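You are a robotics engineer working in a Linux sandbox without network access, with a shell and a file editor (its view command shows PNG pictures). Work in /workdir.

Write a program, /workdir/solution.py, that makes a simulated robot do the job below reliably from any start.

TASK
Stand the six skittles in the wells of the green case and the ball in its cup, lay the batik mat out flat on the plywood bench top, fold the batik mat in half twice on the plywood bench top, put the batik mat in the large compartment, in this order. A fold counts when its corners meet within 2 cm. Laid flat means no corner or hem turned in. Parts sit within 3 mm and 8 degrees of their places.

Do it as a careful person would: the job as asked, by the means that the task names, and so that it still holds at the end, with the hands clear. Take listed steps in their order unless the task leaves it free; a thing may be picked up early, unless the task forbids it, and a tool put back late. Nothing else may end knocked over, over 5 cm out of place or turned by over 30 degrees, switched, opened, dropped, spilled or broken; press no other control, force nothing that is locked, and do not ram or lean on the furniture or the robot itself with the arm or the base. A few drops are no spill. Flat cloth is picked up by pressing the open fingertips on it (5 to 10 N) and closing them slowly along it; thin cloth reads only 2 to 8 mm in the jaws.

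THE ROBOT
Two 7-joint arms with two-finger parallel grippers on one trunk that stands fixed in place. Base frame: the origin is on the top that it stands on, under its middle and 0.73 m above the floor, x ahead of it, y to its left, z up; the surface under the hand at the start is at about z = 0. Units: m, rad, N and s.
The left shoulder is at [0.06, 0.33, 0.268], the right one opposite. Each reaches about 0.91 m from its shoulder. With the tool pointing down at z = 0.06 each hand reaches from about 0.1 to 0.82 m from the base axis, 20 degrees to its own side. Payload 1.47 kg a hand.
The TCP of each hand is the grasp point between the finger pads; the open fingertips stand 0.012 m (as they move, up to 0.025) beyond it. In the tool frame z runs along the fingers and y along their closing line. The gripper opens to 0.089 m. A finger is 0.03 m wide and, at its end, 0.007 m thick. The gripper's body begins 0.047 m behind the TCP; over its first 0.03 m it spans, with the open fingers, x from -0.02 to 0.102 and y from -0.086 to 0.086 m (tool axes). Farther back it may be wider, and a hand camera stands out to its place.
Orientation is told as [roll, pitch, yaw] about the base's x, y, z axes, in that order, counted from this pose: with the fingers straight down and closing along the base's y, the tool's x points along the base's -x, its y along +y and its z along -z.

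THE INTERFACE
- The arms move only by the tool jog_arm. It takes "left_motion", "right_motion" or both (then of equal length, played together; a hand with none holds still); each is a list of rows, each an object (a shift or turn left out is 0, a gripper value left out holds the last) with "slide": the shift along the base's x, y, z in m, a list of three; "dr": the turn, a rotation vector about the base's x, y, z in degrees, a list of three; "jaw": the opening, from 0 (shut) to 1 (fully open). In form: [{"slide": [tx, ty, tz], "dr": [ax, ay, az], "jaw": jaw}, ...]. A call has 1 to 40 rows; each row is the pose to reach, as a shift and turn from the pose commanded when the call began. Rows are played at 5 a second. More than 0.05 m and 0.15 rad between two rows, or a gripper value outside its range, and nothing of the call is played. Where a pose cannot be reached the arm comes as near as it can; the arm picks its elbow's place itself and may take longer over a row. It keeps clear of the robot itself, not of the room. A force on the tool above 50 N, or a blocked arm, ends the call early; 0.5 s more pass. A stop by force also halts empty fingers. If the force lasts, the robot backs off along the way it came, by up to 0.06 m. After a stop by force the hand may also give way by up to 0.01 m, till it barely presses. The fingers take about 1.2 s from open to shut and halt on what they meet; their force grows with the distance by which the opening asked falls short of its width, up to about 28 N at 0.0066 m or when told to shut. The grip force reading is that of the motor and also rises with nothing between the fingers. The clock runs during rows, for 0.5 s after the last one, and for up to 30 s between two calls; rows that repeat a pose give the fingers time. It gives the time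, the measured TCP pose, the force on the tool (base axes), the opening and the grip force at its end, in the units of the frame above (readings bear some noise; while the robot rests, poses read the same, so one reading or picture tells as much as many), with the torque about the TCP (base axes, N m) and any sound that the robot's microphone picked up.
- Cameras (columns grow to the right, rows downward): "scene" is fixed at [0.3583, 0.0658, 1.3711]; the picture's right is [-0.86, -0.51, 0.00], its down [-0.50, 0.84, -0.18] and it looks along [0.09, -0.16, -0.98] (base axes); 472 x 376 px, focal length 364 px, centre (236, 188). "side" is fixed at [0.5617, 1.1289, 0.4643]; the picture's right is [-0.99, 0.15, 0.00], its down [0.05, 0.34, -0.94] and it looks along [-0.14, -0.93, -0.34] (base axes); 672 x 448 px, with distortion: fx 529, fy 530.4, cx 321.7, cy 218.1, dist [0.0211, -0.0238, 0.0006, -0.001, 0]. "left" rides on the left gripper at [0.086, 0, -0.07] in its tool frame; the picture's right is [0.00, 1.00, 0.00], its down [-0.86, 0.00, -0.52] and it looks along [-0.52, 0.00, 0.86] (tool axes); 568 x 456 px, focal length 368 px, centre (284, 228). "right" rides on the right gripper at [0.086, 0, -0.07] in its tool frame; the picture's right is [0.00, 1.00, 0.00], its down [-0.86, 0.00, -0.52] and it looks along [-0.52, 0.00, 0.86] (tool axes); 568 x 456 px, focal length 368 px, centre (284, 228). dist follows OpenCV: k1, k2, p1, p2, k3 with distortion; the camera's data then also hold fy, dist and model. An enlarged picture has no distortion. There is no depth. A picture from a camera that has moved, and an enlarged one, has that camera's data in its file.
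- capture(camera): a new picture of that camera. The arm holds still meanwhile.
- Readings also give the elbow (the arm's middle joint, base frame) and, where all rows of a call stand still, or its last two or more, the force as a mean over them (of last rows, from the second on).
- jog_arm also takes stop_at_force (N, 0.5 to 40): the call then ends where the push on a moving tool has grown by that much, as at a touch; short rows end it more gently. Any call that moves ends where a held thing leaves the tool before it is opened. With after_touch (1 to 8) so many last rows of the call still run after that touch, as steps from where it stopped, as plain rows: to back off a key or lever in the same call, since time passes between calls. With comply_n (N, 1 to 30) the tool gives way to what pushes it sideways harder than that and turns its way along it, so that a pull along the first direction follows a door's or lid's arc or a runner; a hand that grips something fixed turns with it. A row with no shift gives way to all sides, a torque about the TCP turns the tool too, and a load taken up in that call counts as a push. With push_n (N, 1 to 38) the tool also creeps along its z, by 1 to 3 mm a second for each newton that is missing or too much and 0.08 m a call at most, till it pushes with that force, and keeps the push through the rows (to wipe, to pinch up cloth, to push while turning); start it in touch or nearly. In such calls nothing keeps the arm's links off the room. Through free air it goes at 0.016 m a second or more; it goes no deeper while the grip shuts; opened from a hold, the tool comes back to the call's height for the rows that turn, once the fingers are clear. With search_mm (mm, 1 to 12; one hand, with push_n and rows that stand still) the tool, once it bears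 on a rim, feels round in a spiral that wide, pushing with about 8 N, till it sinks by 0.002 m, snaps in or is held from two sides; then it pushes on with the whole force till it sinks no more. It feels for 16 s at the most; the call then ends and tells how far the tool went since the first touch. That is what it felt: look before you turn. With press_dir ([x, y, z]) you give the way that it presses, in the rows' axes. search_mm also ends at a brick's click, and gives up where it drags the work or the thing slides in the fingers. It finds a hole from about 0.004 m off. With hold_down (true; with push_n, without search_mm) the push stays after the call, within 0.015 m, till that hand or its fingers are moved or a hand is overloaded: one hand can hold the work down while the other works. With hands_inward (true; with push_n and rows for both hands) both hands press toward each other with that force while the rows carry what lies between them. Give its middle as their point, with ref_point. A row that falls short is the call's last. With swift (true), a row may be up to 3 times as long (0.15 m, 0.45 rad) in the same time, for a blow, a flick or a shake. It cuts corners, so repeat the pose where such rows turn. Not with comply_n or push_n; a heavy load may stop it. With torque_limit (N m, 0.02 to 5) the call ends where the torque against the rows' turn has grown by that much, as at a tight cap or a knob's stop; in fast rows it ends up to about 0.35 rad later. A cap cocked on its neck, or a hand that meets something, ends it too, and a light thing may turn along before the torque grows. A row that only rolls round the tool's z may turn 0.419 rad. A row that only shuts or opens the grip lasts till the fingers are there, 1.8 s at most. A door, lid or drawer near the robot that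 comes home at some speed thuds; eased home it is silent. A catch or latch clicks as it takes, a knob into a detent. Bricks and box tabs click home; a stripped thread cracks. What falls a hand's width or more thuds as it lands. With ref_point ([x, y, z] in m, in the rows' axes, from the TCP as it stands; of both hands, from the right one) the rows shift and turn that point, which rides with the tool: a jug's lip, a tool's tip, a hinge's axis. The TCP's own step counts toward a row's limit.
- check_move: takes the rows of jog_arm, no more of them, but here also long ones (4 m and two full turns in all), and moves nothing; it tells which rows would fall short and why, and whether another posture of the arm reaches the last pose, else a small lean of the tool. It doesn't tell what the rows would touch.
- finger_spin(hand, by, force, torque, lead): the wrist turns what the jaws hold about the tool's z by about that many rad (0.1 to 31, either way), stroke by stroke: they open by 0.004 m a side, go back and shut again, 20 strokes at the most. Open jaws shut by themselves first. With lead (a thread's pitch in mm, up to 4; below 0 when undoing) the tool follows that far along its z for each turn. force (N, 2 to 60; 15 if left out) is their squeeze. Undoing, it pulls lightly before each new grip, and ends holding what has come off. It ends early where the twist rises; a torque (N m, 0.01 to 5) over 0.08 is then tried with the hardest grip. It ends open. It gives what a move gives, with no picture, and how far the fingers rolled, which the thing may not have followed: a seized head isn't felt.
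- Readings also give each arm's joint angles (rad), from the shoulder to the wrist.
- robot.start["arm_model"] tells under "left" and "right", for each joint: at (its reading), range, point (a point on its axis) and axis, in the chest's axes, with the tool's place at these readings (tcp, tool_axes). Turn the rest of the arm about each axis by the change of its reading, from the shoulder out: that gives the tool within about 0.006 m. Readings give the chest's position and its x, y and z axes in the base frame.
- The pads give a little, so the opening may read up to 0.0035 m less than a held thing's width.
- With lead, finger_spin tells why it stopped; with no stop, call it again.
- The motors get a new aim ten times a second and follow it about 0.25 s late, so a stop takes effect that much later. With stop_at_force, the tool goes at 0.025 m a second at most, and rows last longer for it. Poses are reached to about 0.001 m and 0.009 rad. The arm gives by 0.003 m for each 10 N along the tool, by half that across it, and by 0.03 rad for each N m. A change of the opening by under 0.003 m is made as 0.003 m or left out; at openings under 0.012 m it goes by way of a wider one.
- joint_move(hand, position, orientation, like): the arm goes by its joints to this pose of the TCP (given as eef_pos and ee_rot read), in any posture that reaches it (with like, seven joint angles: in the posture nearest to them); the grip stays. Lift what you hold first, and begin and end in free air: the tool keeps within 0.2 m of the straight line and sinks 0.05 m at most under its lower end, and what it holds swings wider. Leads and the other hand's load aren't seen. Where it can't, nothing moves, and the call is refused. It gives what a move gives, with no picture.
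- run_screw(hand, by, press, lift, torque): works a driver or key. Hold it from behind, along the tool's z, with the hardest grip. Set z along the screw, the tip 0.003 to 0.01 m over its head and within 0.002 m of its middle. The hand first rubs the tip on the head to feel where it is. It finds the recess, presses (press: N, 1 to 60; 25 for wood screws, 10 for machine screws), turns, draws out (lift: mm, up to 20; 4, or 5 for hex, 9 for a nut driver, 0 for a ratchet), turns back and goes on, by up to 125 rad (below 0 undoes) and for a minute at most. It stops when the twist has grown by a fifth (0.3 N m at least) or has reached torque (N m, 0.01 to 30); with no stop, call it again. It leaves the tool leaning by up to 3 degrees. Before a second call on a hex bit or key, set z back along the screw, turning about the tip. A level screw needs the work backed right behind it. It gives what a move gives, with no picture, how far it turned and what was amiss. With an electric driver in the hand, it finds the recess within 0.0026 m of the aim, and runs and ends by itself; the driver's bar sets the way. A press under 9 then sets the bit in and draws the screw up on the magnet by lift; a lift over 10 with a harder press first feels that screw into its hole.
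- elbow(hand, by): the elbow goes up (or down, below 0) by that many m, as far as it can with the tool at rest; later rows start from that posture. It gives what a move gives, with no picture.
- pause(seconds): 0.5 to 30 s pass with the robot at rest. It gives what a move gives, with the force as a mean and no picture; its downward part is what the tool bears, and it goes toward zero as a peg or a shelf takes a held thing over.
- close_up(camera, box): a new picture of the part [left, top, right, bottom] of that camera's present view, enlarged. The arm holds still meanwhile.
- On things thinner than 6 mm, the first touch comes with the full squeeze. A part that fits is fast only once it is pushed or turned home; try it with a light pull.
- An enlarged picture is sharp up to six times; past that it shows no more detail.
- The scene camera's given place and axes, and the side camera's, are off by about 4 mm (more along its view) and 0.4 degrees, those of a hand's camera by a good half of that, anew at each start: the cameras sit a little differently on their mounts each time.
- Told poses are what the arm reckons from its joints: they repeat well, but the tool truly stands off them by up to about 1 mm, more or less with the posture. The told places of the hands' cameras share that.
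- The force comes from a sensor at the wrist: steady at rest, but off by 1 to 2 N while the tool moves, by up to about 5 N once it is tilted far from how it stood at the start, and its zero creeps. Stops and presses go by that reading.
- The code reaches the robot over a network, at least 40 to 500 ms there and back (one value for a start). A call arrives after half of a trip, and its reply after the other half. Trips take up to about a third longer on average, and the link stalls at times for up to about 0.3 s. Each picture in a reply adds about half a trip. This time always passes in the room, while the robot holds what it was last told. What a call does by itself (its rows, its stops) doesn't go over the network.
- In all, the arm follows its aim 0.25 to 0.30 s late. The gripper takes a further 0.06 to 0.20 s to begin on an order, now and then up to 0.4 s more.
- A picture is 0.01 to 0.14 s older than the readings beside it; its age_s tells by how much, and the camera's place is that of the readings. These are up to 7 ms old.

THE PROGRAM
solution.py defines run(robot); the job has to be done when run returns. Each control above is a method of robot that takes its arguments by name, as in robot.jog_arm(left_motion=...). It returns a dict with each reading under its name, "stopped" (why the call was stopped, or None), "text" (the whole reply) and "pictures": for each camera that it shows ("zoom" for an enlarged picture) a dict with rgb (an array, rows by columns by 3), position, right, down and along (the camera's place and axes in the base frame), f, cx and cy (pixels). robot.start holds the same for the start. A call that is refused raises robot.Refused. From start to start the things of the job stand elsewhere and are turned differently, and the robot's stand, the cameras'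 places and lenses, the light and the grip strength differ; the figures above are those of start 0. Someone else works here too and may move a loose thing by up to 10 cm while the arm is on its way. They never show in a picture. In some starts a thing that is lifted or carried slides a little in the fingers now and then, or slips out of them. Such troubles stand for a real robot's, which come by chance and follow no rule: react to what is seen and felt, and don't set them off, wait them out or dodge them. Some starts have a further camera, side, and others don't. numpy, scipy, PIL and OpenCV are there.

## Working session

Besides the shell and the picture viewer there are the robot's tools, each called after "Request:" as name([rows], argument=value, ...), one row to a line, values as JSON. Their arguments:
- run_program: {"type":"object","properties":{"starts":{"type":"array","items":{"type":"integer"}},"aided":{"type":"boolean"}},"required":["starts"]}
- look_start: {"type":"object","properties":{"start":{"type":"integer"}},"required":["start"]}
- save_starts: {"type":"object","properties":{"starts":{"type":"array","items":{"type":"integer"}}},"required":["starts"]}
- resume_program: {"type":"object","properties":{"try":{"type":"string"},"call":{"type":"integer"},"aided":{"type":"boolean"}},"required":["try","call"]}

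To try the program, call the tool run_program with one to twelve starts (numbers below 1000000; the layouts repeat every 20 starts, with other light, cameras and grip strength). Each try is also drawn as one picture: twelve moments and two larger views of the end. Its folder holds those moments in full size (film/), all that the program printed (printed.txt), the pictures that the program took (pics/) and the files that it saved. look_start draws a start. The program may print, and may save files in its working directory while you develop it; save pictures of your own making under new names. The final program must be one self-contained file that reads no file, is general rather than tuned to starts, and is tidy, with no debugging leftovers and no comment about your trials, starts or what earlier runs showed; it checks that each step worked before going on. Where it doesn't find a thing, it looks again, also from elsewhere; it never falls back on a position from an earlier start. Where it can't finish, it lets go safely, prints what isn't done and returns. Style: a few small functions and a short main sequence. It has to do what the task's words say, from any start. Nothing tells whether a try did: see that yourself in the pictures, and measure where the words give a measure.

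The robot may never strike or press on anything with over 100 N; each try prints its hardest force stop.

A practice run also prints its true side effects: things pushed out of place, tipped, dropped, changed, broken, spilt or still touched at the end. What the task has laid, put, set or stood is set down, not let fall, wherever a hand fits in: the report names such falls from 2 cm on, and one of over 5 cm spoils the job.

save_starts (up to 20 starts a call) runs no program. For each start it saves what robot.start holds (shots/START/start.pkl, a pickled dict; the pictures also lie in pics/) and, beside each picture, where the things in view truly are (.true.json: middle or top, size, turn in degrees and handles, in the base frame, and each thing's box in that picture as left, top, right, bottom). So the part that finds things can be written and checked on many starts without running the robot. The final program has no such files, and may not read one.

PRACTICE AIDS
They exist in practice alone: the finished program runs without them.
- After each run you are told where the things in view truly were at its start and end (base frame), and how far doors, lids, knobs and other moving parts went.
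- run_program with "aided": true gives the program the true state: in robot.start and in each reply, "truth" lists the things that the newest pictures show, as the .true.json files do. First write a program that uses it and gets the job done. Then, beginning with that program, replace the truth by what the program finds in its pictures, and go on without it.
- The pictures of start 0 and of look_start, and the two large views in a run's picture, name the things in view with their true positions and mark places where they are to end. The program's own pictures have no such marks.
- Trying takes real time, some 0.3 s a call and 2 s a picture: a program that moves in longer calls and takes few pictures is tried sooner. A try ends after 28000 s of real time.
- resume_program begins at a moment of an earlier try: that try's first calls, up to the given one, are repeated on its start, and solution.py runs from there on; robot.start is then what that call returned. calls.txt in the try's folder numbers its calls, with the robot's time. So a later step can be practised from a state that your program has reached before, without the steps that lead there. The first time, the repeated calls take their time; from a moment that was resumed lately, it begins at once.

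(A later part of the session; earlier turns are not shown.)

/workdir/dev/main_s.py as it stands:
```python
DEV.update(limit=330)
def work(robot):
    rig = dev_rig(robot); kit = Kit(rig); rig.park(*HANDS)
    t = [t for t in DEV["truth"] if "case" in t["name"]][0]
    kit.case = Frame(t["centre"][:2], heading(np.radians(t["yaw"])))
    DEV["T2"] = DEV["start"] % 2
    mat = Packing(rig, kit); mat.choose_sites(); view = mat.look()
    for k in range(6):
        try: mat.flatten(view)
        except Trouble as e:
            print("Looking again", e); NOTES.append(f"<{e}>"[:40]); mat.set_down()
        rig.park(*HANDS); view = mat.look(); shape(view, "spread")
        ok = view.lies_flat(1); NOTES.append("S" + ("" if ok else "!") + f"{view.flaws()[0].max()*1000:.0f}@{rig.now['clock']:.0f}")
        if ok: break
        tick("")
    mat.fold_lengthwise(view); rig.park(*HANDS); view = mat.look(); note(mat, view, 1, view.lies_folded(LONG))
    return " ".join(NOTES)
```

```bash
cd /workdir; sed -i 's/limit=330/limit=240/; /T2/d' dev/main_s.py; dev/mk.sh dev/main_s.py; cat dev/parts/m_matview.py dev/parts/r_main.py dev/parts/z_dev.py
```

```text
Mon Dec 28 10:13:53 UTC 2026

# ---------------------------------------------------------------- seeing the mat

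LONG, SHORT = 0.41, 0.29              # the mat's sides


class Spot:
    """A point on the mat's outline and the direction into the cloth from it."""

    def __init__(self, tip, inward, score=0.0, alone=False):
        self.tip, self.inward, self.score, self.alone = tip, unit(inward), score, alone
        self.clean = score > 0.8 and alone


class End(Spot):
    """The middle of an end of the flat or folded mat."""

    def __init__(self, tip, inward, half_width):
        super().__init__(tip, inward)
        self.half_width = half_width


class MatView(Plan):
    """The mat in one picture: its outline and the corners that lie on the bare bench."""

    def __init__(self, picture, middle, half=0.35):
        super().__init__(picture, middle, half)
        self.outline, self.corners = None, []
        indigo = (self.u > 0.5) & (self.v > 0.42) & (self.v > 0.5 * self.u) & (self.light > 12)
        indigo = cv2.morphologyEx(indigo.astype(np.uint8), cv2.MORPH_OPEN, disc(1))
        if indigo.sum() < 200:
            return
        self.blue = np.clip(self.u / np.percentile(self.u[indigo > 0], 70), 0, 1.1)
        green = (self.u > 0.2) & (self.v < 0.3 * self.u)
        printed = (cv2.dilate(indigo, disc(16)) > 0) & (abs(self.u) > 0.12) & ~green & (self.light > 35)
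        printed = cv2.erode(cv2.morphologyEx(printed.astype(np.uint8) | indigo, cv2.MORPH_CLOSE, disc(3)), disc(3))
        cloth = (printed > 0) | (self.blue > 0.5) & (cv2.dilate(indigo, disc(2)) > 0)
        cloth = cv2.morphologyEx(cloth.astype(np.uint8), cv2.MORPH_CLOSE, disc(5))
        outlines = cv2.findContours(cloth, cv2.RETR_EXTERNAL, cv2.CHAIN_APPROX_NONE)[0]
        outlines = [o for o in outlines if cv2.contourArea(o) > 1500 and self.patterned(o)]
        if outlines:
            best = max(outlines, key=cv2.contourArea)
            self.mask = cv2.drawContours(np.zeros_like(indigo), [best], -1, 1, -1)
            self.outline = self.places(best[::-1, 0])
            self.area = self.mask.sum() * self.cell ** 2
            self.middle = self.places(ndimage.center_of_mass(self.mask)[::-1])
            self.whole = not (self.mask & ~ndimage.binary_erosion(self.seen, iterations=4)).any()
            self.corners = self.find_corners()

    def patterned(self, outline):
        inside = cv2.drawContours(np.zeros(self.u.shape, np.uint8), [outline], -1, 1, -1) > 0
        return (self.u[inside] < 0).mean() > 0.02

    def hemmed(self, stations, inward):
        """How clearly (0 to 1) the hem's cream line shows just inside each of these points of the outline."""
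        depths = np.arange(-0.005, 0.0155, 0.001)
        profile = np.nan_to_num(self.read(self.blue, stations[:, None] + depths[:, None] * np.atleast_2d(inward)[:, None]))
        dip = np.max([np.minimum(profile[:, k - 3], profile[:, k + 3]) - profile[:, k] for k in range(9, 18)], 0)
        return np.clip(dip / 0.2, 0, 1) * (profile[:, 7:9].max(1) > 0.65)

    def alone(self, tip, a, b):
        """Whether the bench is bare beside both hems of a corner, where the fingers come down."""
        steps, offs = np.arange(0, 0.046, 0.005)[:, None, None], np.array([0.007, 0.013, 0.019])[:, None]
        beside = np.r_[tip + steps * a - offs * left_of(a), tip + steps * b + offs * left_of(b)]
        return np.nan_to_num(self.read(self.mask, beside)).mean() < 0.06

    def find_corners(self):
        """The corners of the outline, those that best show themselves as the mat's own first."""
        ring, n = self.outline, len(self.outline)
        back, ahead = np.roll(ring, 22, 0) - ring, np.roll(ring, -22, 0) - ring
        inner = np.arctan2(ahead[:, 0] * back[:, 1] - ahead[:, 1] * back[:, 0], (ahead * back).sum(1)) % (2 * np.pi)
        found = []
        for i in np.flatnonzero((inner < 2.3) & (inner == ndimage.minimum_filter1d(inner, 35, mode="wrap"))):
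            fits = [self.fit_corner([ring[(i + way * np.arange(skip, skip + 20)) % n] for way in (1, -1)], ring[i])
                    for skip in (4, 13)]
            best = max(filter(None, fits), key=lambda corner: corner.score, default=None)
            if best and not any(gap(best.tip, corner.tip) < 0.015 for corner in found):
                found.append(best)
        return sorted(found, key=lambda corner: -corner.score - corner.alone)

    def fit_corner(self, sides, apex):
        """The corner between two pieces of the outline that lead away from its apex, or None."""
        ways = [np.linalg.svd(side - side.mean(0))[2][0] for side in sides]
        a, b = (way * np.sign(way @ (side[-1] - side[0])) for way, side in zip(ways, sides))
        if not 0.6 < (bearing(b) - bearing(a)) % (2 * np.pi) < 2.1:
            return None
        tip = sides[0].mean(0) + a * np.linalg.solve(np.c_[a, -b], sides[1].mean(0) - sides[0].mean(0))[0]
        score = min(self.hemmed(sides[0][2:], left_of(a)).mean(), self.hemmed(sides[1][2:], -left_of(b)).mean())
        if gap(tip, apex) < 0.02:
            return Spot(tip + max((apex - tip) @ unit(a + b), 0) * unit(a + b), a + b, score, self.alone(tip, a, b))

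    def hems(self):
        """Spots all round the outline, every 5 mm, scored by how well a single hem can be pinched there."""
        ring = ndimage.gaussian_filter1d(self.outline, 2, axis=0, mode="wrap")
        def normals(reach):
            along = np.roll(ring, -reach, 0) - np.roll(ring, reach, 0)
            return left_of(along.T).T / np.maximum(np.linalg.norm(along, axis=1, keepdims=True), 1e-6)
        shown = ndimage.uniform_filter1d(self.hemmed(ring, normals(5)), 25, mode="wrap")
        spots = []
        for tip, inward, score in zip(ring[::5], normals(14)[::5], shown[::5]):
            beside = tip + np.linspace(-0.015, 0.015, 7)[:, None] * left_of(inward)
            fingers = np.nan_to_num(self.read(self.mask, [beside - 0.007 * inward, beside - 0.016 * inward, beside + 0.01 * inward]))
            near_corner = any(gap(tip, c.tip) < (0.042 if c.score > 0.5 else 0.02) for c in self.corners)
            spots.append(Spot(tip, inward, score, fingers[:2].mean() < 0.1 and fingers[2].min() > 0.5 and not near_corner))
        return spots

    def spot(self, tip):
        """The corner at a point of the outline, or else that point with the way into the cloth."""
        for corner in self.corners:
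            if gap(corner.tip, tip) < 0.012:
                return corner
        cells = self.places(np.argwhere(self.mask)[:, ::-1])
        return Spot(tip, cells[np.linalg.norm(cells - tip, axis=1) < 0.04].mean(0) - tip)

    def match(self, spot):
        """A spot that was seen in another picture, as it lies in this one; None if it isn't there."""
        if self.outline is None:
            return None
        near = self.outline[np.linalg.norm(self.outline - spot.tip, axis=1) < 0.03]
        same = [c for c in self.corners if gap(c.tip, spot.tip) < 0.03 and c.inward @ spot.inward > 0.8
                and c.score > spot.score - 0.6]
        if same:
            return min(same, key=lambda c: gap(c.tip, spot.tip))
        return self.spot(near[np.argmin(near @ spot.inward)]) if len(near) else None

    def match_hem(self, spot):
        """A spot on a hem that was seen in another picture, as it lies in this one."""
        hems = [] if self.outline is None else self.hems()
        return min((hem for hem in hems if gap(hem.tip, spot.tip) < 0.025 and hem.inward @ spot.inward > 0.7), default=None,
                   key=lambda hem: abs((hem.tip - spot.tip) @ left_of(spot.inward)) - 0.01 * (hem.alone + hem.score))

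    def match_side(self, spot):
        """A spot on a straight side of the mat that was seen in another picture, as it lies in this one."""
        if self.outline is None:
            return None
        depth, along = ((self.outline - spot.tip) @ np.c_[spot.inward, left_of(spot.inward)]).T
        near = (abs(depth) < 0.03) & (abs(along) < 0.035)
        if near.sum() < 30:
            return None
        slope, shift = np.polyfit(along[near], depth[near], 1)
        return Spot(spot.tip + shift * spot.inward, spot.inward - slope * left_of(spot.inward))

    def match_end(self, spot):
        """The middle of an end of the mat that was seen in another picture, as it lies in this one."""
        end = self.match_side(spot)
        if end is None:
            return None
        depth, along = ((self.outline - end.tip) @ np.c_[spot.inward, left_of(spot.inward)]).T
        sides = [along[(abs(depth - 0.05) < 0.02) & (abs(along - way * spot.half_width) < 0.025)] for way in (1, -1)]
        if min(map(len, sides)) < 15:
            return None
        return End(end.tip + np.mean([np.median(side) for side in sides]) * left_of(spot.inward), spot.inward, spot.half_width)

    def rectangle(self):
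        """The rectangle that most of the outline follows: a frame with its long sides running left, and its half sides."""
        middle, sides, angle = cv2.minAreaRect(np.float32(self.outline * 1000))
        rough = Frame(np.array(middle) / 1000, heading(np.radians(angle + 90 * (sides[0] > sides[1]))))
        def fit(x):
            offsets = (abs(rough.moved(x[:3]).local(self.outline[::3])) - x[3:]).max(1)
            return np.exp(-(offsets / 0.004) ** 2).sum() - np.maximum(abs(offsets), 0.004).sum() * 10
        x = climb(fit, np.r_[0, 0, 0, np.sort(sides) / 2000 - 0.002], np.array([0.003, 0.003, 0.015, 0.003, 0.003]))
        return rough.moved(x[:3]), x[3:]

    def flaws(self):
        """How far the outline stays from each corner of its rectangle, and from its sides at most."""
        frame, half = self.rectangle()
        outline = frame.local(self.outline)
        corners = [np.linalg.norm(outline - half * (i, j), axis=1).min() for i in (-1, 1) for j in (-1, 1)]
        return np.reshape(corners, (2, 2)), abs((abs(outline) - half).max(1)).max()

    def bare_stretch(self):
        """The longest stretch of the outline along which no hem shows."""
        ring = ndimage.gaussian_filter1d(self.outline, 3, axis=0, mode="wrap")
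        along = np.roll(ring, -5, 0) - np.roll(ring, 5, 0)
        bare = self.hemmed(ring, left_of(along.T).T / np.linalg.norm(along, axis=1, keepdims=True)) < 0.5
        bare = ndimage.uniform_filter1d(bare.astype(float), 15, mode="wrap") > 0.6
        runs = ndimage.label(np.r_[bare, bare])[0]
        return np.bincount(runs.ravel())[1:].max(initial=0) * self.cell

    def lies_flat(self, slack=1):
        corners, sides = self.flaws()
        return (self.area > 0.96 * LONG * SHORT and max(corners.max(), sides) < 0.012 * slack
                and self.bare_stretch() < 0.04 * slack)

    def lies_folded(self, length, slack=1):
        """Whether the mat lies folded to half its width and this length, with its corners on one another."""
        corners, sides = self.flaws()
        if max(*abs(2 * self.rectangle()[1] - (SHORT / 2, length)), corners.max(), sides) > 0.018 * slack:
            return False
        tops = [TopLayer(self, [1]), TopLayer(self, [-1])] if length == LONG else [TopLayer(self)]
        return all(top.hidden < 3 * slack and np.hypot(*top.slip) < 0.018 * slack for top in tops)


class HemPairs:
    """All pairs of spots on the mat's hems that lie far enough apart for two hands."""

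    def __init__(self, view):
        spots = view.hems()
        tips, inward, shown = (np.array([getattr(s, name) for s in spots]) for name in ("tip", "inward", "score"))
        usable = np.flatnonzero([spot.alone for spot in spots])
        a, b = (index.ravel() for index in np.meshgrid(usable, usable))
        apart = np.linalg.norm(tips[a] - tips[b], axis=1) > 0.155
        a, b, tips = a[apart], b[apart], tips - view.middle
        self.spots, self.length = [(spots[i], spots[j]) for i, j in zip(a, b)], np.linalg.norm(tips[a] - tips[b], axis=1)
        along = (tips[b] - tips[a]) / self.length[:, None]
        across = left_of(along.T).T
        def on_the_way(amounts):
            return np.r_[0, amounts.cumsum()][b] - np.r_[0, amounts.cumsum()][a] + (b < a) * amounts.sum()
        self.shown = shown[[a, b]]
        self.facing = np.minimum((inward[a] * along).sum(1), -(inward[b] * along).sum(1))
        self.abreast = np.minimum((inward[a] * across).sum(1), (inward[b] * across).sum(1))
        self.off_middle = -(tips[a] * across).sum(1)
        swept = (left_of(tips.T).T * np.roll(tips, -1, 0)).sum(1) / 2
        self.bulge = on_the_way(swept) / self.length - self.off_middle / 2
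        self.bare = on_the_way(0.005 * (shown < 0.4))
        self.cornered = sum(np.linalg.norm(end + view.middle - corner.tip, axis=1) < 0.025 for corner in view.corners
                            if corner.clean for end in (tips[a] - 0.045 * along, tips[b] + 0.045 * along))
        reach = along @ tips.T
        self.beyond = np.array([(tips[a] * along).sum(1) - reach.min(1), reach.max(1) - (tips[b] * along).sum(1)])

    def best(self, ratings, least):
        order = np.argsort(-ratings)
        log("best", ratings.max(initial=-1).round(3), (ratings > least).sum())
        return [self.spots[i] for i in order[ratings[order] > least]]

    def opposite(self):
        """The pairs that face each other across the mat's middle, the best first."""
        return self.best(self.facing + self.shown.sum(0) - 10 * abs(self.off_middle), 1.1)

    def in_line(self):
        """The pairs that come nearest to being an edge of the mat, which lies to the left of it; the best first."""
        ratings = (self.length - 4 * abs(self.bulge) - 0.6 * self.bare - 2 * np.maximum(0.044 - self.beyond, 0).sum(0)
                   + 0.05 * (self.abreast + self.shown.sum(0) - 3) + 0.13 * self.cornered)
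        return self.best(np.where((self.abreast > 0.4) & (self.shown.min(0) > 0.5), ratings, -1), 0)


class TopLayer:
    """The top layer of the folded mat, found by its print at a loose corner on one of the given ends.

    Its points are told from that corner: along the side and across the end. hidden counts the dots of the print
    that are not where they belong, and slip is how far the corner lies inside those below it."""

    DOTS = np.array([[(0.0275 + 0.0169 * i, 0.0245 + 0.0161 * j) for j in range(7)] for i in range(5)])
    BORDER = np.array([point for t in np.linspace(0.02, 0.1, 15) for point in ((t, 0.013), (0.015, t))])

    def __init__(self, view, ends=(1, -1)):
        orange = cv2.GaussianBlur(np.clip((0.15 - view.u) / 0.4, 0, 1) * view.mask, (0, 0), 1.5)
        def read(image, points, poses, mirror):
            along, points = heading(poses[:, 2]).T[:, None], points.reshape(-1, 2)
            places = poses[:, None, :2] + points[:, :1] * along + points[:, 1:] * along[..., ::-1] * (-mirror, mirror)
            return np.nan_to_num(view.read(image, places))
        def score(*fit):
            return read(orange, self.DOTS[:, :5], *fit).mean(1) + 2 * read(view.blue, self.BORDER, *fit).mean(1)
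        (frame, (short, long)), insets, fits = view.rectangle(), np.arange(-0.006, 0.04, 0.003), []
        for side, end in itertools.product((1, -1), ends):
            poses = np.array([[*frame(side * (short - a), end * (long - b)), bearing(-end * frame.left) + skew]
                              for a in insets for b in insets for skew in np.linspace(-0.16, 0.16, 7)])
            scores = score(poses, -side * end)
            fits.append((scores.max(), poses[scores.argmax()], -side * end))
        _, pose, mirror = max(fits, key=lambda fit: fit[0])
        pose = climb(lambda x: score(x[None], mirror)[0], pose, np.array([0.002, 0.002, 0.03]))
        self.corner, self.axes = pose[:2], np.array([heading(pose[2]), mirror * left_of(heading(pose[2]))])
        self.hidden = (read(cv2.dilate(orange, disc(4)), self.DOTS, pose[None], mirror) < 0.35).sum()
        along, across = self.axes @ (view.outline - self.corner).T
        lengths, widths = along[abs(across - 0.01) < 0.03], across[abs(along - 0.04) < 0.025]
        short, overhang = -lengths.min(initial=0), 2 * (lengths.max(initial=0) - LONG / 2) * (len(ends) == 2)
        self.slip = np.array([short if short > 0.006 or overhang <= 0 else -overhang,
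                              -widths.min(initial=0) - max(widths.max(initial=0) - SHORT / 2, 0)])
        log("top", self.hidden, (1000 * self.slip).round())


def busyness(plan):
    """Large where small dark blue and light warm patches alternate, as in the mat's print."""
    shade, blue = (image - cv2.GaussianBlur(image, (0, 0), 2.5) for image in (np.log(plan.light + 10), plan.u))
    busy = np.sqrt(np.maximum(-shade * blue, 0))
    busy[cv2.dilate(((plan.u > 0.25) & (plan.v < 0.35 * plan.u) | ~plan.seen).astype(np.uint8), disc(2)) > 0] = 0
    return ndimage.percentile_filter(cv2.blur(busy, (3, 3)), 25, 21)


def spot_mat(picture):
    """The middle of the mat in a whole scene picture, or None."""
    plan = Plan(picture, (0.5, 0.0), 0.65, z=0.01, cell=0.003)
    busy = busyness(plan)
    busy[:, :int((0.14 - plan.origin[0]) / plan.cell)] = 0
    labels = ndimage.label(busy > max(0.35 * busy.max(), 0.02))[0]
    best = labels.flat[busy.argmax()]
    return plan.places(ndimage.center_of_mass(labels == best)[::-1]) if best else None



# ---------------------------------------------------------------- the job

def stow(mat):
    """Take the mat through its steps. One that goes wrong is done again, from the start if it undid the one before."""
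    steps = [("laid out flat", mat.flatten, lambda view: view.lies_flat(min(1 + 0.35 * misses, 2))),
             ("folded once", mat.fold_lengthwise, lambda view: view.lies_folded(LONG)),
             ("folded twice", mat.fold_across, lambda view: view.lies_folded(LONG / 2)),
             ("in its compartment", mat.put_away, lambda view: mat.lies_inside(view) and view.lies_folded(LONG / 2, 1.15))]
    mat.choose_sites()
    view, done, misses = mat.look(), 0, 0
    for _ in range(30):
        _, step, check = steps[done]
        try:
            step(view)
        except Trouble as trouble:
            print(f"Looking again, since {trouble}.")
            mat.set_down()
        mat.rig.park(*HANDS)
        view = mat.look()
        note(mat, view, done, check(view))
        if check(view):
            done, misses = done + 1, 0
        elif done and (misses == 2 or not steps[done - 1][2](view)):
            done, misses = 0, 0
        else:
            misses += 1
        if done == len(steps):
            return
    raise Trouble(f"the mat is not {steps[done][0]}")


def run(robot):
    rig = Rig(robot)
    kit = Kit(rig)
    mat = Packing(rig, kit)
    try:
        kit.fill()
        stow(mat)
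        kit.fill()
        print("Done: the skittles, the ball and the folded mat are in the case.")
    except Trouble as trouble:
        print(f"Not done: {trouble}.")

# ================================================================ DEV
import pickle, os
np.set_printoptions(precision=3, suppress=True, linewidth=170)
DEV = {"n": 0, "truth": None, "rig": None}
def log(*a): print("  ", *a)
_order = Rig.order
def _dev_order(self, name, **k):
    DEV["n"] += 1
    r = _order(self, name, **k)
    if r.get("truth"): DEV["truth"] = r["truth"]
    if "left_eef_pos" in r:
        hs = [h for h in HANDS if h + "_motion" in k or k.get("hand") == h]
        extra = [l for l in r["text"].split("\n") if not l.startswith(("left_", "right_", "chest", "clock", "left joints", "right joints", "truth", "hardest", "stops so"))]
        print(f"#{DEV['n']} t{r['clock']} {name[:5]}", *[f"{h[0].upper()} {np.round(r[h+'_eef_pos'],3)} r{np.degrees(r[h+'_ee_rot']).round().astype(int)} F{r[h+'_ft_force']} o{r[h+'_opening']*1000:.1f} c{self.arms[h].clearance(self.joints(h)):.2f} s{self.arms[h].swivel(self.joints(h)):.1f}" for h in hs], *extra)
    elif r.get("pictures"): print(f"#{DEV['n']} pic {k}")
    return r
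Rig.order = _dev_order
def dev_rig(robot, start=None):
    if "arm_model" not in robot.start or "chest position" not in robot.start:
        base = pickle.load(open(f"/workdir/shots/{start or int(os.getcwd().split('start')[-1]) % 20}/start.pkl", "rb"))
        robot.start.setdefault("arm_model", base["arm_model"]); robot.start.setdefault("chest position", base["chest position"])
    for c in ("scene", *HANDS):
        if c not in robot.start.setdefault("pictures", {}): robot.start["pictures"][c] = robot.capture(camera=c)["pictures"][c]
    if "left_eef_pos" not in robot.start: robot.start.update({k: v for k, v in robot.pause(seconds=0.5).items() if k != "pictures"})
    DEV["truth"] = robot.start.get("truth"); DEV["start"] = int(os.getcwd().split("start")[-1]) if "start" in os.getcwd() else 0
    return Rig(robot)
_init = Rig.__init__
def _dev_init(self, robot): _init(self, robot); DEV['rig'] = self
Rig.__init__ = _dev_init
def true_mat(tag=""):
    for t in DEV["truth"] or []:
        if "mat" in t["name"]:
            print("   MAT", tag, t["own_corners"], "open", t["lies_open"], "top", t["top_z"], {k: v for k, v in t.items() if k not in ("name", "own_corners", "lies_open", "top_z", "corners", "centre", "box")}); return np.array(t["own_corners"])
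def show(view, tag=""):
    log(tag, "area %.4f" % getattr(view, "area", 0), "whole", getattr(view, "whole", None), [(c.tip.round(3).tolist(), round(np.degrees(bearing(c.inward))), round(c.score, 2), bool(c.alone)) for c in view.corners]); true_mat()
def zoom(rig, cam, p, r):
    c = rig.scene if cam == "scene" else DEV.setdefault("side", None) or rig.order("capture", camera="side")["pictures"]["side"]
    if cam == "side": DEV["side"] = c
    (u, v), w = project(c, np.array(p, float)), c["f"] * r / ((np.array(p) - c["position"]) @ c["along"])
    H, W = c["rgb"].shape[:2]
    return rig.order("close_up", camera=cam, box=[int(max(0, u - w * W / H)), int(max(0, v - w)), int(min(W, u + w * W / H)), int(min(H, v + w))])["pictures"]["zoom"]
job = run
NOTES = []
def main(robot):
    import traceback, sys
    with open("log.txt", "w", buffering=1) as f:
        out, sys.stdout = sys.stdout, f
        try: note = work(robot)
        except Exception as e: traceback.print_exc(file=f); note = ' '.join(NOTES) + ' ' + repr(e)
        sys.stdout = out
    print(note)
run = main
def true_compartment():
    import json
    t = [t for t in json.load(open(f"/workdir/shots/{DEV['start'] % 20}/pics/000_scene.true.json"))["things"] if "compartment" in t["name"]][0]
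    return Frame(t["top"][:2], heading(np.radians(t["yaw"])))
def shape(view, tag):
    f, half = view.rectangle(); c = true_mat(tag); fl = view.flaws()
    log(tag, "sides", (2000 * half).round().astype(int), "area %.3f" % (view.area / LONG / SHORT), "flaws", (fl[0].ravel() * 1000).round().astype(int), round(fl[1] * 1000), "bare", round(1000 * view.bare_stretch()),
        "true", None if c is None else [(np.r_[f.local(p[:2]), p[2]] * 1000).round().astype(int).tolist() for p in c], "gaps", None if c is None else (1000 * np.sort([gap(a, b) for a in c for b in c])[4::2]).round().astype(int))
def true_parts(kit, near=None):
    T = DEV["truth"] or []
    for t in T:
        if "case" in t["name"] and near is None: print("   CASE", t["centre"], t["yaw"])
        if ("skittle" in t["name"] or "ball" in t["name"]) and (gap(t["centre"][:2], near[:2]) < 0.02 if near is not None else t["tilt"] > 1 and "ball" not in t["name"]):
            print("   TRUE", t["name"], t["centre"], "tilt", t["tilt"], t["foot_top_z"], near)
def gaps(tag, done):
    c = true_mat()
    if c is not None and done:
        g = lambda c: (1000 * np.sort([gap(a, b) for a in c for b in c])[4::2]).round().astype(int)[[0, 1, 5, 5][done]]
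        NOTES[-1] += f"{tag}{g(c)}/{g(c[:, :2])}"
def mark(tag, top):
    NOTES.append(f"[{tag}{top.hidden}:{top.slip[0]*1000:.0f},{top.slip[1]*1000:.0f}"); gaps("=", 2); NOTES[-1] += "]"
    c = true_mat()
    if c is not None: log("MARK", tag, top.hidden, (1000 * top.slip).round(), [(np.r_[top.axes @ (p[:2] - top.corner), p[2]] * 1000).round().astype(int).tolist() for p in c])
def note(mat, view, done, ok):
    rig = mat.rig; shape(view, f"step{done}"); log("call", DEV["n"])
    if done > 1: log("MARK end", [(np.r_[t.axes @ (p[:2] - t.corner), p[2]] * 1000).round().astype(int).tolist() for t in [TopLayer(view)] for p in true_mat()])
    NOTES.append("SFGP"[done] + ("" if ok else "!")); gaps("", done)
    if rig.now["clock"] > DEV.get("limit", 1e9): raise Trouble("dev time limit")
def full(robot):
    dev_rig(robot); job(robot)
    return " ".join(NOTES) + " | " + " ".join(l.strip()[:70] for l in open("log.txt") if l.startswith(("Trying", "Looking", "Not done", "Done")))[:400]
def tick(tag):
    NOTES.append(tag)
    if DEV["rig"] and DEV["rig"].now["clock"] > DEV.get("limit", 1e9): raise KeyError("dev time limit")
```

Request:
run_program(starts=[0,1,2,3,4,5,6,7,8,9,10,11], aided=true)

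```text
start 0: the program ran to its end; ended at 265 s after 132 calls; force stops 0; side effects: none; picture: runs/080_start0/film.png
truly, at the start (base frame, m): green game case middle [0.752, 0.179, 0.012], turned 23.0 degrees; red ball middle [0.829, 0.266, 0.02], turned 23.0 degrees; wooden skittle middle [0.667, 0.149, 0.041], turned 23.0 degrees; wooden skittle middle [0.727, 0.18, 0.041], turned 23.0 degrees; wooden skittle middle [0.792, 0.201, 0.041], turned 23.0 degrees; wooden skittle middle [0.636, 0.234, 0.041], turned 23.0 degrees; wooden skittle middle [0.701, 0.255, 0.041], turned 23.0 degrees; wooden skittle middle [0.762, 0.286, 0.041], turned 23.0 degrees; batik mat middle [0.32, 0.183, 0.023], its own corners [[0.356, 0.086, 0.001], [0.202, 0.17, 0.005], [0.237, 0.152, 0.013], [0.426, 0.185, 0.001]], 24% lying open; plywood bench top top [0.546, -0.058, 0.0], turned -180.0 degrees; large compartment top [0.733, 0.224, 0.004], turned 23.0 degrees
truly, at the end (base frame, m): green game case middle [0.752, 0.179, 0.012], turned 23.0 degrees; red ball middle [0.829, 0.266, 0.02], turned 23.0 degrees; wooden skittle middle [0.667, 0.149, 0.041], turned 23.0 degrees; wooden skittle middle [0.727, 0.18, 0.041], turned 23.0 degrees; wooden skittle middle [0.792, 0.201, 0.041], turned 23.0 degrees; wooden skittle middle [0.636, 0.234, 0.041], turned 23.0 degrees; wooden skittle middle [0.701, 0.255, 0.041], turned 23.0 degrees; wooden skittle middle [0.762, 0.286, 0.041], turned 23.0 degrees; batik mat middle [0.46, -0.038, 0.003], its own corners [[0.604, -0.203, 0.002], [0.432, 0.172, 0.001], [0.431, 0.18, 0.011], [0.61, -0.195, 0.005]], 50% lying open; plywood bench top top [0.546, -0.058, 0.0], turned -180.0 degrees; large compartment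 top [0.733, 0.224, 0.004], turned 23.0 degrees
<the left arm can't follow its path> S!60@45  <the left arm can't follow its path> S!44@78  p0.32 S!74@125  L-1:0.25>0.27 S!121@172  L1:0.32>0.33 S6@227 F13/10 Trouble('dev time limit')

start 1: the program ran to its end; ended at 243 s after 124 calls; force stops 0; side effects: game mat is still touched; picture: runs/080_start1/film.png
truly, at the start (base frame, m): green game case middle [0.67, 0.118, 0.012], turned -121.0 degrees; red ball middle [0.659, 0.002, 0.02], turned -121.0 degrees; wooden skittle middle [0.721, 0.193, 0.041], turned -121.0 degrees; wooden skittle middle [0.69, 0.132, 0.041], turned -121.0 degrees; wooden skittle middle [0.651, 0.076, 0.041], turned -121.0 degrees; wooden skittle middle [0.795, 0.142, 0.041], turned -121.0 degrees; wooden skittle middle [0.756, 0.086, 0.041], turned -121.0 degrees; wooden skittle middle [0.725, 0.025, 0.041], turned -121.0 degrees; batik mat middle [0.402, 0.193, 0.02], its own corners [[0.424, 0.097, 0.001], [0.299, 0.166, 0.007], [0.273, 0.288, 0.001], [0.489, 0.212, 0.003]], 28% lying open; plywood bench top top [0.546, -0.058, 0.0], turned -180.0 degrees; large compartment top [0.712, 0.093, 0.004], turned -121.0 degrees
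truly, at the end (base frame, m): green game case middle [0.67, 0.118, 0.012], turned -121.0 degrees; red ball middle [0.659, 0.002, 0.02], turned -121.0 degrees; wooden skittle middle [0.721, 0.193, 0.041], turned -121.0 degrees; wooden skittle middle [0.69, 0.132, 0.041], turned -121.0 degrees; wooden skittle middle [0.651, 0.076, 0.041], turned -121.0 degrees; wooden skittle middle [0.795, 0.142, 0.041], turned -121.0 degrees; wooden skittle middle [0.756, 0.086, 0.041], turned -121.0 degrees; wooden skittle middle [0.725, 0.025, 0.041], turned -121.0 degrees; batik mat middle [0.343, -0.047, 0.021], its own corners [[0.461, -0.139, 0.001], [0.303, 0.12, 0.001], [0.375, 0.035, 0.001], [0.458, -0.155, 0.017]], 25% lying open; plywood bench top top [0.546, -0.058, 0.0], turned -180.0 degrees; large compartment top [0.712, 0.093, 0.004], turned -121.0 degrees; kettle lid middle [0.316, 0.047, -0.29], turned -180.0 degrees; yellow knob middle [0.251, 0.05, -0.293], turned 180.0 degrees; blue knob middle [0.191, 0.05, -0.293], turned 180.0 degrees; kettle tray middle [0.226, 0.002, -0.298], turned -180.0 degrees; green knob middle [0.131, 0.05, -0.293], turned 180.0 degrees
p0.31 S!71@56  p0.32 S!92@94  H S!75@166  p0.30 S!49@210  p0.27 KeyError('dev time limit')

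start 2: the program ran to its end; ended at 255 s after 135 calls; force stops 0; side effects: none; picture: runs/080_start2/film.png
truly, at the start (base frame, m): green game case middle [0.739, 0.164, 0.012], turned 15.0 degrees; red ball middle [0.828, 0.239, 0.02], turned 15.0 degrees; wooden skittle middle [0.651, 0.146, 0.041], turned 15.0 degrees; wooden skittle middle [0.715, 0.168, 0.041], turned 15.0 degrees; wooden skittle middle [0.782, 0.181, 0.041], turned 15.0 degrees; wooden skittle middle [0.633, 0.235, 0.041], turned 15.0 degrees; wooden skittle middle [0.7, 0.247, 0.041], turned 15.0 degrees; wooden skittle middle [0.764, 0.269, 0.041], turned 15.0 degrees; batik mat middle [0.324, 0.147, 0.021], its own corners [[0.401, 0.094, 0.001], [0.233, 0.108, 0.004], [0.307, 0.098, 0.045], [0.437, 0.228, 0.001]], 24% lying open; plywood bench top top [0.546, -0.058, 0.0], turned -180.0 degrees; large compartment top [0.727, 0.211, 0.004], turned 15.0 degrees
truly, at the end (base frame, m): green game case middle [0.739, 0.164, 0.012], turned 15.0 degrees; red ball middle [0.828, 0.239, 0.02], turned 15.0 degrees; wooden skittle middle [0.651, 0.146, 0.041], turned 15.0 degrees; wooden skittle middle [0.715, 0.168, 0.041], turned 15.0 degrees; wooden skittle middle [0.782, 0.181, 0.041], turned 15.0 degrees; wooden skittle middle [0.633, 0.235, 0.041], turned 15.0 degrees; wooden skittle middle [0.7, 0.247, 0.041], turned 15.0 degrees; wooden skittle middle [0.764, 0.269, 0.041], turned 15.0 degrees; batik mat middle [0.445, -0.068, 0.002], its own corners [[0.488, 0.182, 0.001], [0.664, -0.184, 0.011], [0.411, -0.315, 0.001], [0.221, 0.055, 0.001]], 99% lying open; plywood bench top top [0.546, -0.058, 0.0], turned -180.0 degrees; large compartment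 top [0.727, 0.211, 0.004], turned 15.0 degrees
p0.36 S!65@52  L-1:0.27>0.30 S!101@100  L1:0.31>0.32 S!14@154  L-1:0.32>0.32 S!5@202  L1:0.32>0.32 S!9@254  KeyError('dev time limit')

start 3: the program ran to its end; ended at 263 s after 151 calls; force stops 0; side effects: game mat is still touched; picture: runs/080_start3/film.png
truly, at the start (base frame, m): green game case middle [0.736, 0.163, 0.012], turned 98.0 degrees; red ball middle [0.673, 0.261, 0.02], turned 98.0 degrees; wooden skittle middle [0.743, 0.073, 0.041], turned 98.0 degrees; wooden skittle middle [0.729, 0.14, 0.041], turned 98.0 degrees; wooden skittle middle [0.725, 0.208, 0.041], turned 98.0 degrees; wooden skittle middle [0.653, 0.067, 0.041], turned 98.0 degrees; wooden skittle middle [0.649, 0.135, 0.041], turned 98.0 degrees; wooden skittle middle [0.635, 0.201, 0.041], turned 98.0 degrees; batik mat middle [0.325, 0.119, 0.024], its own corners [[0.391, 0.056, 0.001], [0.235, 0.086, 0.001], [0.296, 0.063, 0.032], [0.433, 0.178, 0.001]], 22% lying open; plywood bench top top [0.546, -0.058, 0.0], turned -180.0 degrees; large compartment top [0.688, 0.157, 0.004], turned 98.0 degrees
truly, at the end (base frame, m): green game case middle [0.736, 0.163, 0.012], turned 98.0 degrees; red ball middle [0.673, 0.261, 0.02], turned 98.0 degrees; wooden skittle middle [0.743, 0.073, 0.041], turned 98.0 degrees; wooden skittle middle [0.729, 0.14, 0.041], turned 98.0 degrees; wooden skittle middle [0.725, 0.208, 0.041], turned 98.0 degrees; wooden skittle middle [0.653, 0.067, 0.041], turned 98.0 degrees; wooden skittle middle [0.649, 0.135, 0.041], turned 98.0 degrees; wooden skittle middle [0.635, 0.201, 0.041], turned 98.0 degrees; batik mat middle [0.421, -0.084, 0.155], its own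 corners [[0.349, 0.109, 0.275], [0.507, -0.255, 0.27], [0.495, -0.275, 0.013], [0.358, 0.099, 0.009]], 8% lying open; plywood bench top top [0.546, -0.058, 0.0], turned -180.0 degrees; large compartment top [0.688, 0.157, 0.004], turned 98.0 degrees
p0.34 S!62@48  p0.31 S!44@101  p0.34 S!25@139  L1:0.32>0.34 S!67@188  L-1:0.26>0.26 S!18@236  L1:0.31>0.31 KeyError('dev time limit')

start 4: the program ran to its end; ended at 272 s after 136 calls; force stops 0; side effects: game mat is still touched; picture: runs/080_start4/film.png
truly, at the start (base frame, m): green game case middle [0.697, 0.163, 0.012], turned 106.0 degrees; red ball middle [0.619, 0.25, 0.02], turned 106.0 degrees; wooden skittle middle [0.717, 0.075, 0.041], turned 106.0 degrees; wooden skittle middle [0.694, 0.139, 0.041], turned 106.0 degrees; wooden skittle middle [0.679, 0.206, 0.041], turned 106.0 degrees; wooden skittle middle [0.63, 0.055, 0.041], turned 106.0 degrees; wooden skittle middle [0.615, 0.122, 0.041], turned 106.0 degrees; wooden skittle middle [0.591, 0.186, 0.041], turned 106.0 degrees; batik mat middle [0.346, 0.2, 0.026], its own corners [[0.374, 0.107, 0.001], [0.243, 0.173, 0.016], [0.29, 0.169, 0.051], [0.44, 0.221, 0.001]], 21% lying open; plywood bench top top [0.546, -0.058, 0.0], turned -180.0 degrees; large compartment top [0.65, 0.15, 0.004], turned 106.0 degrees; teal t-shirt middle [0.895, -0.201, 0.032], its own corners (two of the hem, then the upper outer ends) [[0.891, -0.122, 0.001], [0.899, -0.194, 0.001], [0.797, -0.25, 0.001], [0.972, -0.146, 0.001]], the middle of its top edge [0.873, -0.284, 0.005], 20% lying open
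truly, at the end (base frame, m): green game case middle [0.697, 0.163, 0.012], turned 106.0 degrees; red ball middle [0.619, 0.25, 0.02], turned 106.0 degrees; wooden skittle middle [0.717, 0.075, 0.041], turned 106.0 degrees; wooden skittle middle [0.694, 0.139, 0.041], turned 106.0 degrees; wooden skittle middle [0.679, 0.206, 0.041], turned 106.0 degrees; wooden skittle middle [0.63, 0.055, 0.041], turned 106.0 degrees; wooden skittle middle [0.615, 0.122, 0.041], turned 106.0 degrees; wooden skittle middle [0.591, 0.186, 0.041], turned 106.0 degrees; batik mat middle [0.379, -0.1, 0.262], its own corners [[0.541, -0.018, 0.397], [0.331, -0.103, 0.278], [0.322, -0.183, 0.094], [0.522, -0.022, 0.148]], 11% lying open; plywood bench top top [0.546, -0.058, 0.0], turned -180.0 degrees; large compartment top [0.65, 0.15, 0.004], turned 106.0 degrees
<joint_move was refused: it found no way S!38@17  <joint_move was refused: it found no way S!37@25  H <a move ended early (stopped in row 14 ( S!87@97  H S!119@177  L1:0.25>0.25 S!72@237  s-1:0.22>0.23 KeyError('dev time limit')

start 5: the program ran to its end; ended at 258 s after 139 calls; force stops 0; side effects: none; picture: runs/080_start5/film.png
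truly, at the start (base frame, m): green game case middle [0.713, 0.185, 0.012], turned -62.0 degrees; red ball middle [0.806, 0.115, 0.02], turned -62.0 degrees; wooden skittle middle [0.675, 0.267, 0.041], turned -62.0 degrees; wooden skittle middle [0.712, 0.209, 0.041], turned -62.0 degrees; wooden skittle middle [0.739, 0.147, 0.041], turned -62.0 degrees; wooden skittle middle [0.757, 0.304, 0.041], turned -62.0 degrees; wooden skittle middle [0.785, 0.242, 0.041], turned -62.0 degrees; wooden skittle middle [0.821, 0.184, 0.041], turned -62.0 degrees; batik mat middle [0.378, 0.125, 0.019], its own corners [[0.401, 0.021, 0.001], [0.266, 0.122, 0.002], [0.347, 0.109, 0.033], [0.472, 0.089, 0.001]], 27% lying open; plywood bench top top [0.546, -0.058, 0.0], turned -180.0 degrees; large compartment top [0.756, 0.208, 0.004], turned -62.0 degrees
truly, at the end (base frame, m): green game case middle [0.713, 0.185, 0.012], turned -62.0 degrees; red ball middle [0.806, 0.115, 0.02], turned -62.0 degrees; wooden skittle middle [0.675, 0.267, 0.041], turned -62.0 degrees; wooden skittle middle [0.712, 0.209, 0.041], turned -62.0 degrees; wooden skittle middle [0.739, 0.147, 0.041], turned -62.0 degrees; wooden skittle middle [0.757, 0.304, 0.041], turned -62.0 degrees; wooden skittle middle [0.785, 0.242, 0.041], turned -62.0 degrees; wooden skittle middle [0.821, 0.184, 0.041], turned -62.0 degrees; batik mat middle [0.421, -0.068, 0.002], its own corners [[0.372, -0.319, 0.003], [0.205, 0.056, 0.002], [0.468, 0.18, 0.001], [0.639, -0.193, 0.001]], 98% lying open; plywood bench top top [0.546, -0.058, 0.0], turned -180.0 degrees; large compartment top [0.756, 0.208, 0.004], turned -62.0 degrees
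<joint_move was refused: it found no way S!40@14  <joint_move was refused: it found no way S!40@20  H S!111@136  s1:0.20>0.20 S!6@198  s-1:0.20>0.20 S!3@257  KeyError('dev time limit')

start 6: the program ran to its end; ended at 191 s after 98 calls; force stops 0; side effects: game mat is still touched; picture: runs/080_start6/film.png
truly, at the start (base frame, m): green game case middle [0.662, 0.142, 0.012], turned 123.0 degrees; red ball middle [0.563, 0.203, 0.02], turned 123.0 degrees; wooden skittle middle [0.707, 0.064, 0.041], turned 123.0 degrees; wooden skittle middle [0.666, 0.118, 0.041], turned 123.0 degrees; wooden skittle middle [0.633, 0.178, 0.041], turned 123.0 degrees; wooden skittle middle [0.628, 0.019, 0.041], turned 123.0 degrees; wooden skittle middle [0.596, 0.079, 0.041], turned 123.0 degrees; wooden skittle middle [0.555, 0.134, 0.041], turned 123.0 degrees; batik mat middle [0.382, 0.223, 0.024], its own corners [[0.395, 0.164, 0.001], [0.288, 0.248, 0.009], [0.334, 0.202, 0.045], [0.497, 0.197, 0.003]], 24% lying open; plywood bench top top [0.546, -0.058, 0.0], turned -180.0 degrees; large compartment top [0.621, 0.116, 0.004], turned 123.0 degrees
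truly, at the end (base frame, m): green game case middle [0.662, 0.142, 0.012], turned 123.0 degrees; red ball middle [0.563, 0.203, 0.02], turned 123.0 degrees; wooden skittle middle [0.707, 0.064, 0.041], turned 123.0 degrees; wooden skittle middle [0.666, 0.118, 0.041], turned 123.0 degrees; wooden skittle middle [0.633, 0.178, 0.041], turned 123.0 degrees; wooden skittle middle [0.628, 0.019, 0.041], turned 123.0 degrees; wooden skittle middle [0.596, 0.079, 0.041], turned 123.0 degrees; wooden skittle middle [0.555, 0.134, 0.041], turned 123.0 degrees; batik mat middle [0.427, -0.116, 0.222], its own corners [[0.501, 0.02, 0.34], [0.421, -0.08, 0.177], [0.448, -0.206, 0.009], [0.398, -0.096, 0.331]], 14% lying open; plywood bench top top [0.546, -0.058, 0.0], turned -180.0 degrees; large compartment top [0.621, 0.116, 0.004], turned 123.0 degrees
<joint_move was refused: it found no way S!45@14  <joint_move was refused: it found no way S!45@22  H <a move ended early (stopped in row 34 ( S!69@94  L-1:0.27>0.30 S!77@154  <a move ended early (it fell short)> Trouble('a move ended early (it fell short)')

start 7: the program ran to its end; ended at 283 s after 151 calls; force stops 0; side effects: none; picture: runs/080_start7/film.png
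truly, at the start (base frame, m): green game case middle [0.729, 0.181, 0.012], turned 165.0 degrees; red ball middle [0.615, 0.159, 0.02], turned 165.0 degrees; wooden skittle middle [0.815, 0.154, 0.041], turned 165.0 degrees; wooden skittle middle [0.748, 0.166, 0.041], turned 165.0 degrees; wooden skittle middle [0.683, 0.188, 0.041], turned 165.0 degrees; wooden skittle middle [0.788, 0.068, 0.041], turned 165.0 degrees; wooden skittle middle [0.723, 0.09, 0.041], turned 165.0 degrees; wooden skittle middle [0.656, 0.102, 0.041], turned 165.0 degrees; batik mat middle [0.335, 0.125, 0.023], its own corners [[0.357, 0.07, 0.001], [0.234, 0.123, 0.002], [0.301, 0.097, 0.042], [0.459, 0.107, 0.003]], 22% lying open; plywood bench top top [0.546, -0.058, 0.0], turned -180.0 degrees; large compartment top [0.717, 0.134, 0.004], turned 165.0 degrees
truly, at the end (base frame, m): green game case middle [0.729, 0.181, 0.012], turned 165.0 degrees; red ball middle [0.615, 0.159, 0.02], turned 165.0 degrees; wooden skittle middle [0.815, 0.154, 0.041], turned 165.0 degrees; wooden skittle middle [0.748, 0.166, 0.041], turned 165.0 degrees; wooden skittle middle [0.683, 0.188, 0.041], turned 165.0 degrees; wooden skittle middle [0.788, 0.068, 0.041], turned 165.0 degrees; wooden skittle middle [0.723, 0.09, 0.041], turned 165.0 degrees; wooden skittle middle [0.656, 0.102, 0.041], turned 165.0 degrees; batik mat middle [0.431, -0.071, 0.003], its own corners [[0.402, 0.144, 0.012], [0.577, -0.222, 0.002], [0.576, -0.233, 0.003], [0.399, 0.146, 0.001]], 50% lying open; plywood bench top top [0.546, -0.058, 0.0], turned -180.0 degrees; large compartment top [0.717, 0.134, 0.004], turned 165.0 degrees
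p0.26 S!49@51  p0.37 S!51@92  L1:0.29>0.32 S!135@146  L-1:0.30>0.32 S!10@198  L1:0.31>0.31 S7@251 F12/11 Trouble('dev time limit')

start 8: the program ran to its end; ended at 248 s after 123 calls; force stops 0; side effects: game mat is still touched; picture: runs/080_start8/film.png
truly, at the start (base frame, m): green game case middle [0.733, 0.167, 0.012], turned 45.0 degrees; red ball middle [0.772, 0.277, 0.02], turned 45.0 degrees; wooden skittle middle [0.665, 0.108, 0.041], turned 45.0 degrees; wooden skittle middle [0.71, 0.159, 0.041], turned 45.0 degrees; wooden skittle middle [0.762, 0.203, 0.041], turned 45.0 degrees; wooden skittle middle [0.606, 0.175, 0.041], turned 45.0 degrees; wooden skittle middle [0.658, 0.219, 0.041], turned 45.0 degrees; wooden skittle middle [0.702, 0.271, 0.041], turned 45.0 degrees; batik mat middle [0.406, 0.116, 0.022], its own corners [[0.473, 0.056, 0.001], [0.313, 0.05, 0.022], [0.36, 0.042, 0.047], [0.457, 0.191, 0.001]], 21% lying open; plywood bench top top [0.546, -0.058, 0.0], turned -180.0 degrees; large compartment top [0.699, 0.202, 0.004], turned 45.0 degrees
truly, at the end (base frame, m): green game case middle [0.733, 0.167, 0.012], turned 45.0 degrees; red ball middle [0.772, 0.277, 0.02], turned 45.0 degrees; wooden skittle middle [0.665, 0.108, 0.041], turned 45.0 degrees; wooden skittle middle [0.71, 0.159, 0.041], turned 45.0 degrees; wooden skittle middle [0.762, 0.203, 0.041], turned 45.0 degrees; wooden skittle middle [0.606, 0.175, 0.041], turned 45.0 degrees; wooden skittle middle [0.658, 0.219, 0.041], turned 45.0 degrees; wooden skittle middle [0.702, 0.271, 0.041], turned 45.0 degrees; batik mat middle [0.41, -0.061, 0.197], its own corners [[0.51, -0.269, 0.275], [0.33, 0.1, 0.31], [0.348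, 0.106, 0.277], [0.491, -0.159, 0.026]], 17% lying open; plywood bench top top [0.546, -0.058, 0.0], turned -180.0 degrees; large compartment top [0.699, 0.202, 0.004], turned 45.0 degrees
<joint_move was refused: it found no way S!49@14  <joint_move was refused: it found no way S!50@21  H S!58@103  L1:0.29>0.31 S!57@162  L1:0.31>0.31 S!52@215  L1:0.32>0.33 KeyError('dev time limit')

start 9: the program ran to its end; ended at 194 s after 107 calls; force stops 0; side effects: none; picture: runs/080_start9/film.png
truly, at the start (base frame, m): green game case middle [0.706, 0.209, 0.012], turned -177.0 degrees; red ball middle [0.605, 0.153, 0.02], turned -177.0 degrees; wooden skittle middle [0.797, 0.209, 0.041], turned -177.0 degrees; wooden skittle middle [0.729, 0.2, 0.041], turned -177.0 degrees; wooden skittle middle [0.661, 0.201, 0.041], turned -177.0 degrees; wooden skittle middle [0.797, 0.119, 0.041], turned -177.0 degrees; wooden skittle middle [0.729, 0.12, 0.041], turned -177.0 degrees; wooden skittle middle [0.661, 0.111, 0.041], turned -177.0 degrees; batik mat middle [0.361, 0.127, 0.021], its own corners [[0.419, 0.076, 0.002], [0.281, 0.091, 0.003], [0.323, 0.128, 0.052], [0.474, 0.17, 0.001]], 22% lying open; plywood bench top top [0.546, -0.058, 0.0], turned -180.0 degrees; large compartment top [0.709, 0.161, 0.004], turned -177.0 degrees
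truly, at the end (base frame, m): green game case middle [0.706, 0.209, 0.012], turned -177.0 degrees; red ball middle [0.605, 0.153, 0.02], turned -177.0 degrees; wooden skittle middle [0.797, 0.209, 0.041], turned -177.0 degrees; wooden skittle middle [0.729, 0.2, 0.041], turned -177.0 degrees; wooden skittle middle [0.661, 0.201, 0.041], turned -177.0 degrees; wooden skittle middle [0.797, 0.119, 0.041], turned -177.0 degrees; wooden skittle middle [0.729, 0.12, 0.041], turned -177.0 degrees; wooden skittle middle [0.661, 0.111, 0.041], turned -177.0 degrees; batik mat middle [0.431, -0.071, 0.002], its own corners [[0.405, 0.143, 0.001], [0.575, -0.228, 0.013], [0.577, -0.231, 0.004], [0.394, 0.121, 0.001]], 51% lying open; plywood bench top top [0.546, -0.058, 0.0], turned -180.0 degrees; large compartment top [0.709, 0.161, 0.004], turned -177.0 degrees
<joint_move was refused: it found no way S!38@14  <joint_move was refused: it found no way S!37@20  H S!124@101  L1:0.31>0.33 S11@160 F25/25

start 10: the program ran to its end; ended at 190 s after 105 calls; force stops 0; side effects: none; picture: runs/080_start10/film.png
truly, at the start (base frame, m): green game case middle [0.667, 0.127, 0.012], turned 172.0 degrees; red ball middle [0.556, 0.092, 0.02], turned 172.0 degrees; wooden skittle middle [0.755, 0.11, 0.041], turned 172.0 degrees; wooden skittle middle [0.687, 0.114, 0.041], turned 172.0 degrees; wooden skittle middle [0.621, 0.129, 0.041], turned 172.0 degrees; wooden skittle middle [0.738, 0.022, 0.041], turned 172.0 degrees; wooden skittle middle [0.672, 0.036, 0.041], turned 172.0 degrees; wooden skittle middle [0.604, 0.04, 0.041], turned 172.0 degrees; batik mat middle [0.438, 0.165, 0.021], its own corners [[0.494, 0.091, 0.001], [0.332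, 0.145, 0.001], [0.384, 0.111, 0.019], [0.538, 0.197, 0.001]], 22% lying open; plywood bench top top [0.546, -0.058, 0.0], turned -180.0 degrees; large compartment top [0.66, 0.079, 0.004], turned 172.0 degrees
truly, at the end (base frame, m): green game case middle [0.667, 0.127, 0.012], turned 172.0 degrees; red ball middle [0.556, 0.092, 0.02], turned 172.0 degrees; wooden skittle middle [0.755, 0.11, 0.041], turned 172.0 degrees; wooden skittle middle [0.687, 0.115, 0.041], turned 172.0 degrees; wooden skittle middle [0.621, 0.129, 0.041], turned 172.0 degrees; wooden skittle middle [0.738, 0.022, 0.041], turned 172.0 degrees; wooden skittle middle [0.672, 0.036, 0.041], turned 172.0 degrees; wooden skittle middle [0.604, 0.04, 0.041], turned 172.0 degrees; batik mat middle [0.393, -0.115, 0.003], its own corners [[0.368, 0.103, 0.002], [0.539, -0.271, 0.002], [0.537, -0.278, 0.004], [0.363, 0.1, 0.001]], 51% lying open; plywood bench top top [0.546, -0.058, 0.0], turned -180.0 degrees; large compartment top [0.66, 0.079, 0.004], turned 172.0 degrees
p0.33 S!43@51  L1:0.25>0.26 S!37@100  L1:0.29>0.29 S4@153 F8/7

start 11: the program ran to its end; ended at 267 s after 128 calls; force stops 0; side effects: game mat is still touched; picture: runs/080_start11/film.png
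truly, at the start (base frame, m): green game case middle [0.716, 0.14, 0.012], turned 112.0 degrees; red ball middle [0.631, 0.219, 0.02], turned 112.0 degrees; wooden skittle middle [0.745, 0.055, 0.041], turned 112.0 degrees; wooden skittle middle [0.715, 0.116, 0.041], turned 112.0 degrees; wooden skittle middle [0.694, 0.181, 0.041], turned 112.0 degrees; wooden skittle middle [0.659, 0.026, 0.041], turned 112.0 degrees; wooden skittle middle [0.639, 0.091, 0.041], turned 112.0 degrees; wooden skittle middle [0.609, 0.152, 0.041], turned 112.0 degrees; batik mat middle [0.422, 0.143, 0.022], its own corners [[0.476, 0.079, 0.001], [0.336, 0.08, 0.002], [0.38, 0.086, 0.047], [0.533, 0.174, 0.022]], 20% lying open; plywood bench top top [0.546, -0.058, 0.0], turned -180.0 degrees; large compartment top [0.671, 0.122, 0.004], turned 112.0 degrees
truly, at the end (base frame, m): green game case middle [0.716, 0.14, 0.012], turned 112.0 degrees; red ball middle [0.631, 0.219, 0.02], turned 112.0 degrees; wooden skittle middle [0.745, 0.055, 0.041], turned 112.0 degrees; wooden skittle middle [0.715, 0.116, 0.041], turned 112.0 degrees; wooden skittle middle [0.694, 0.181, 0.041], turned 112.0 degrees; wooden skittle middle [0.659, 0.026, 0.041], turned 112.0 degrees; wooden skittle middle [0.639, 0.091, 0.041], turned 112.0 degrees; wooden skittle middle [0.609, 0.152, 0.041], turned 112.0 degrees; batik mat middle [0.42, -0.076, 0.155], its own corners [[0.316, 0.094, 0.277], [0.482, -0.266, 0.281], [0.501, -0.263, 0.009], [0.325, 0.089, 0.013]], 6% lying open; plywood bench top top [0.546, -0.058, 0.0], turned -180.0 degrees; large compartment top [0.671, 0.122, 0.004], turned 112.0 degrees
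p0.23 S!54@60  p0.32 S!41@106  H S!96@182  L1:0.26>0.26 S!58@237  L-1:0.31>0.32 KeyError('dev time limit')
```

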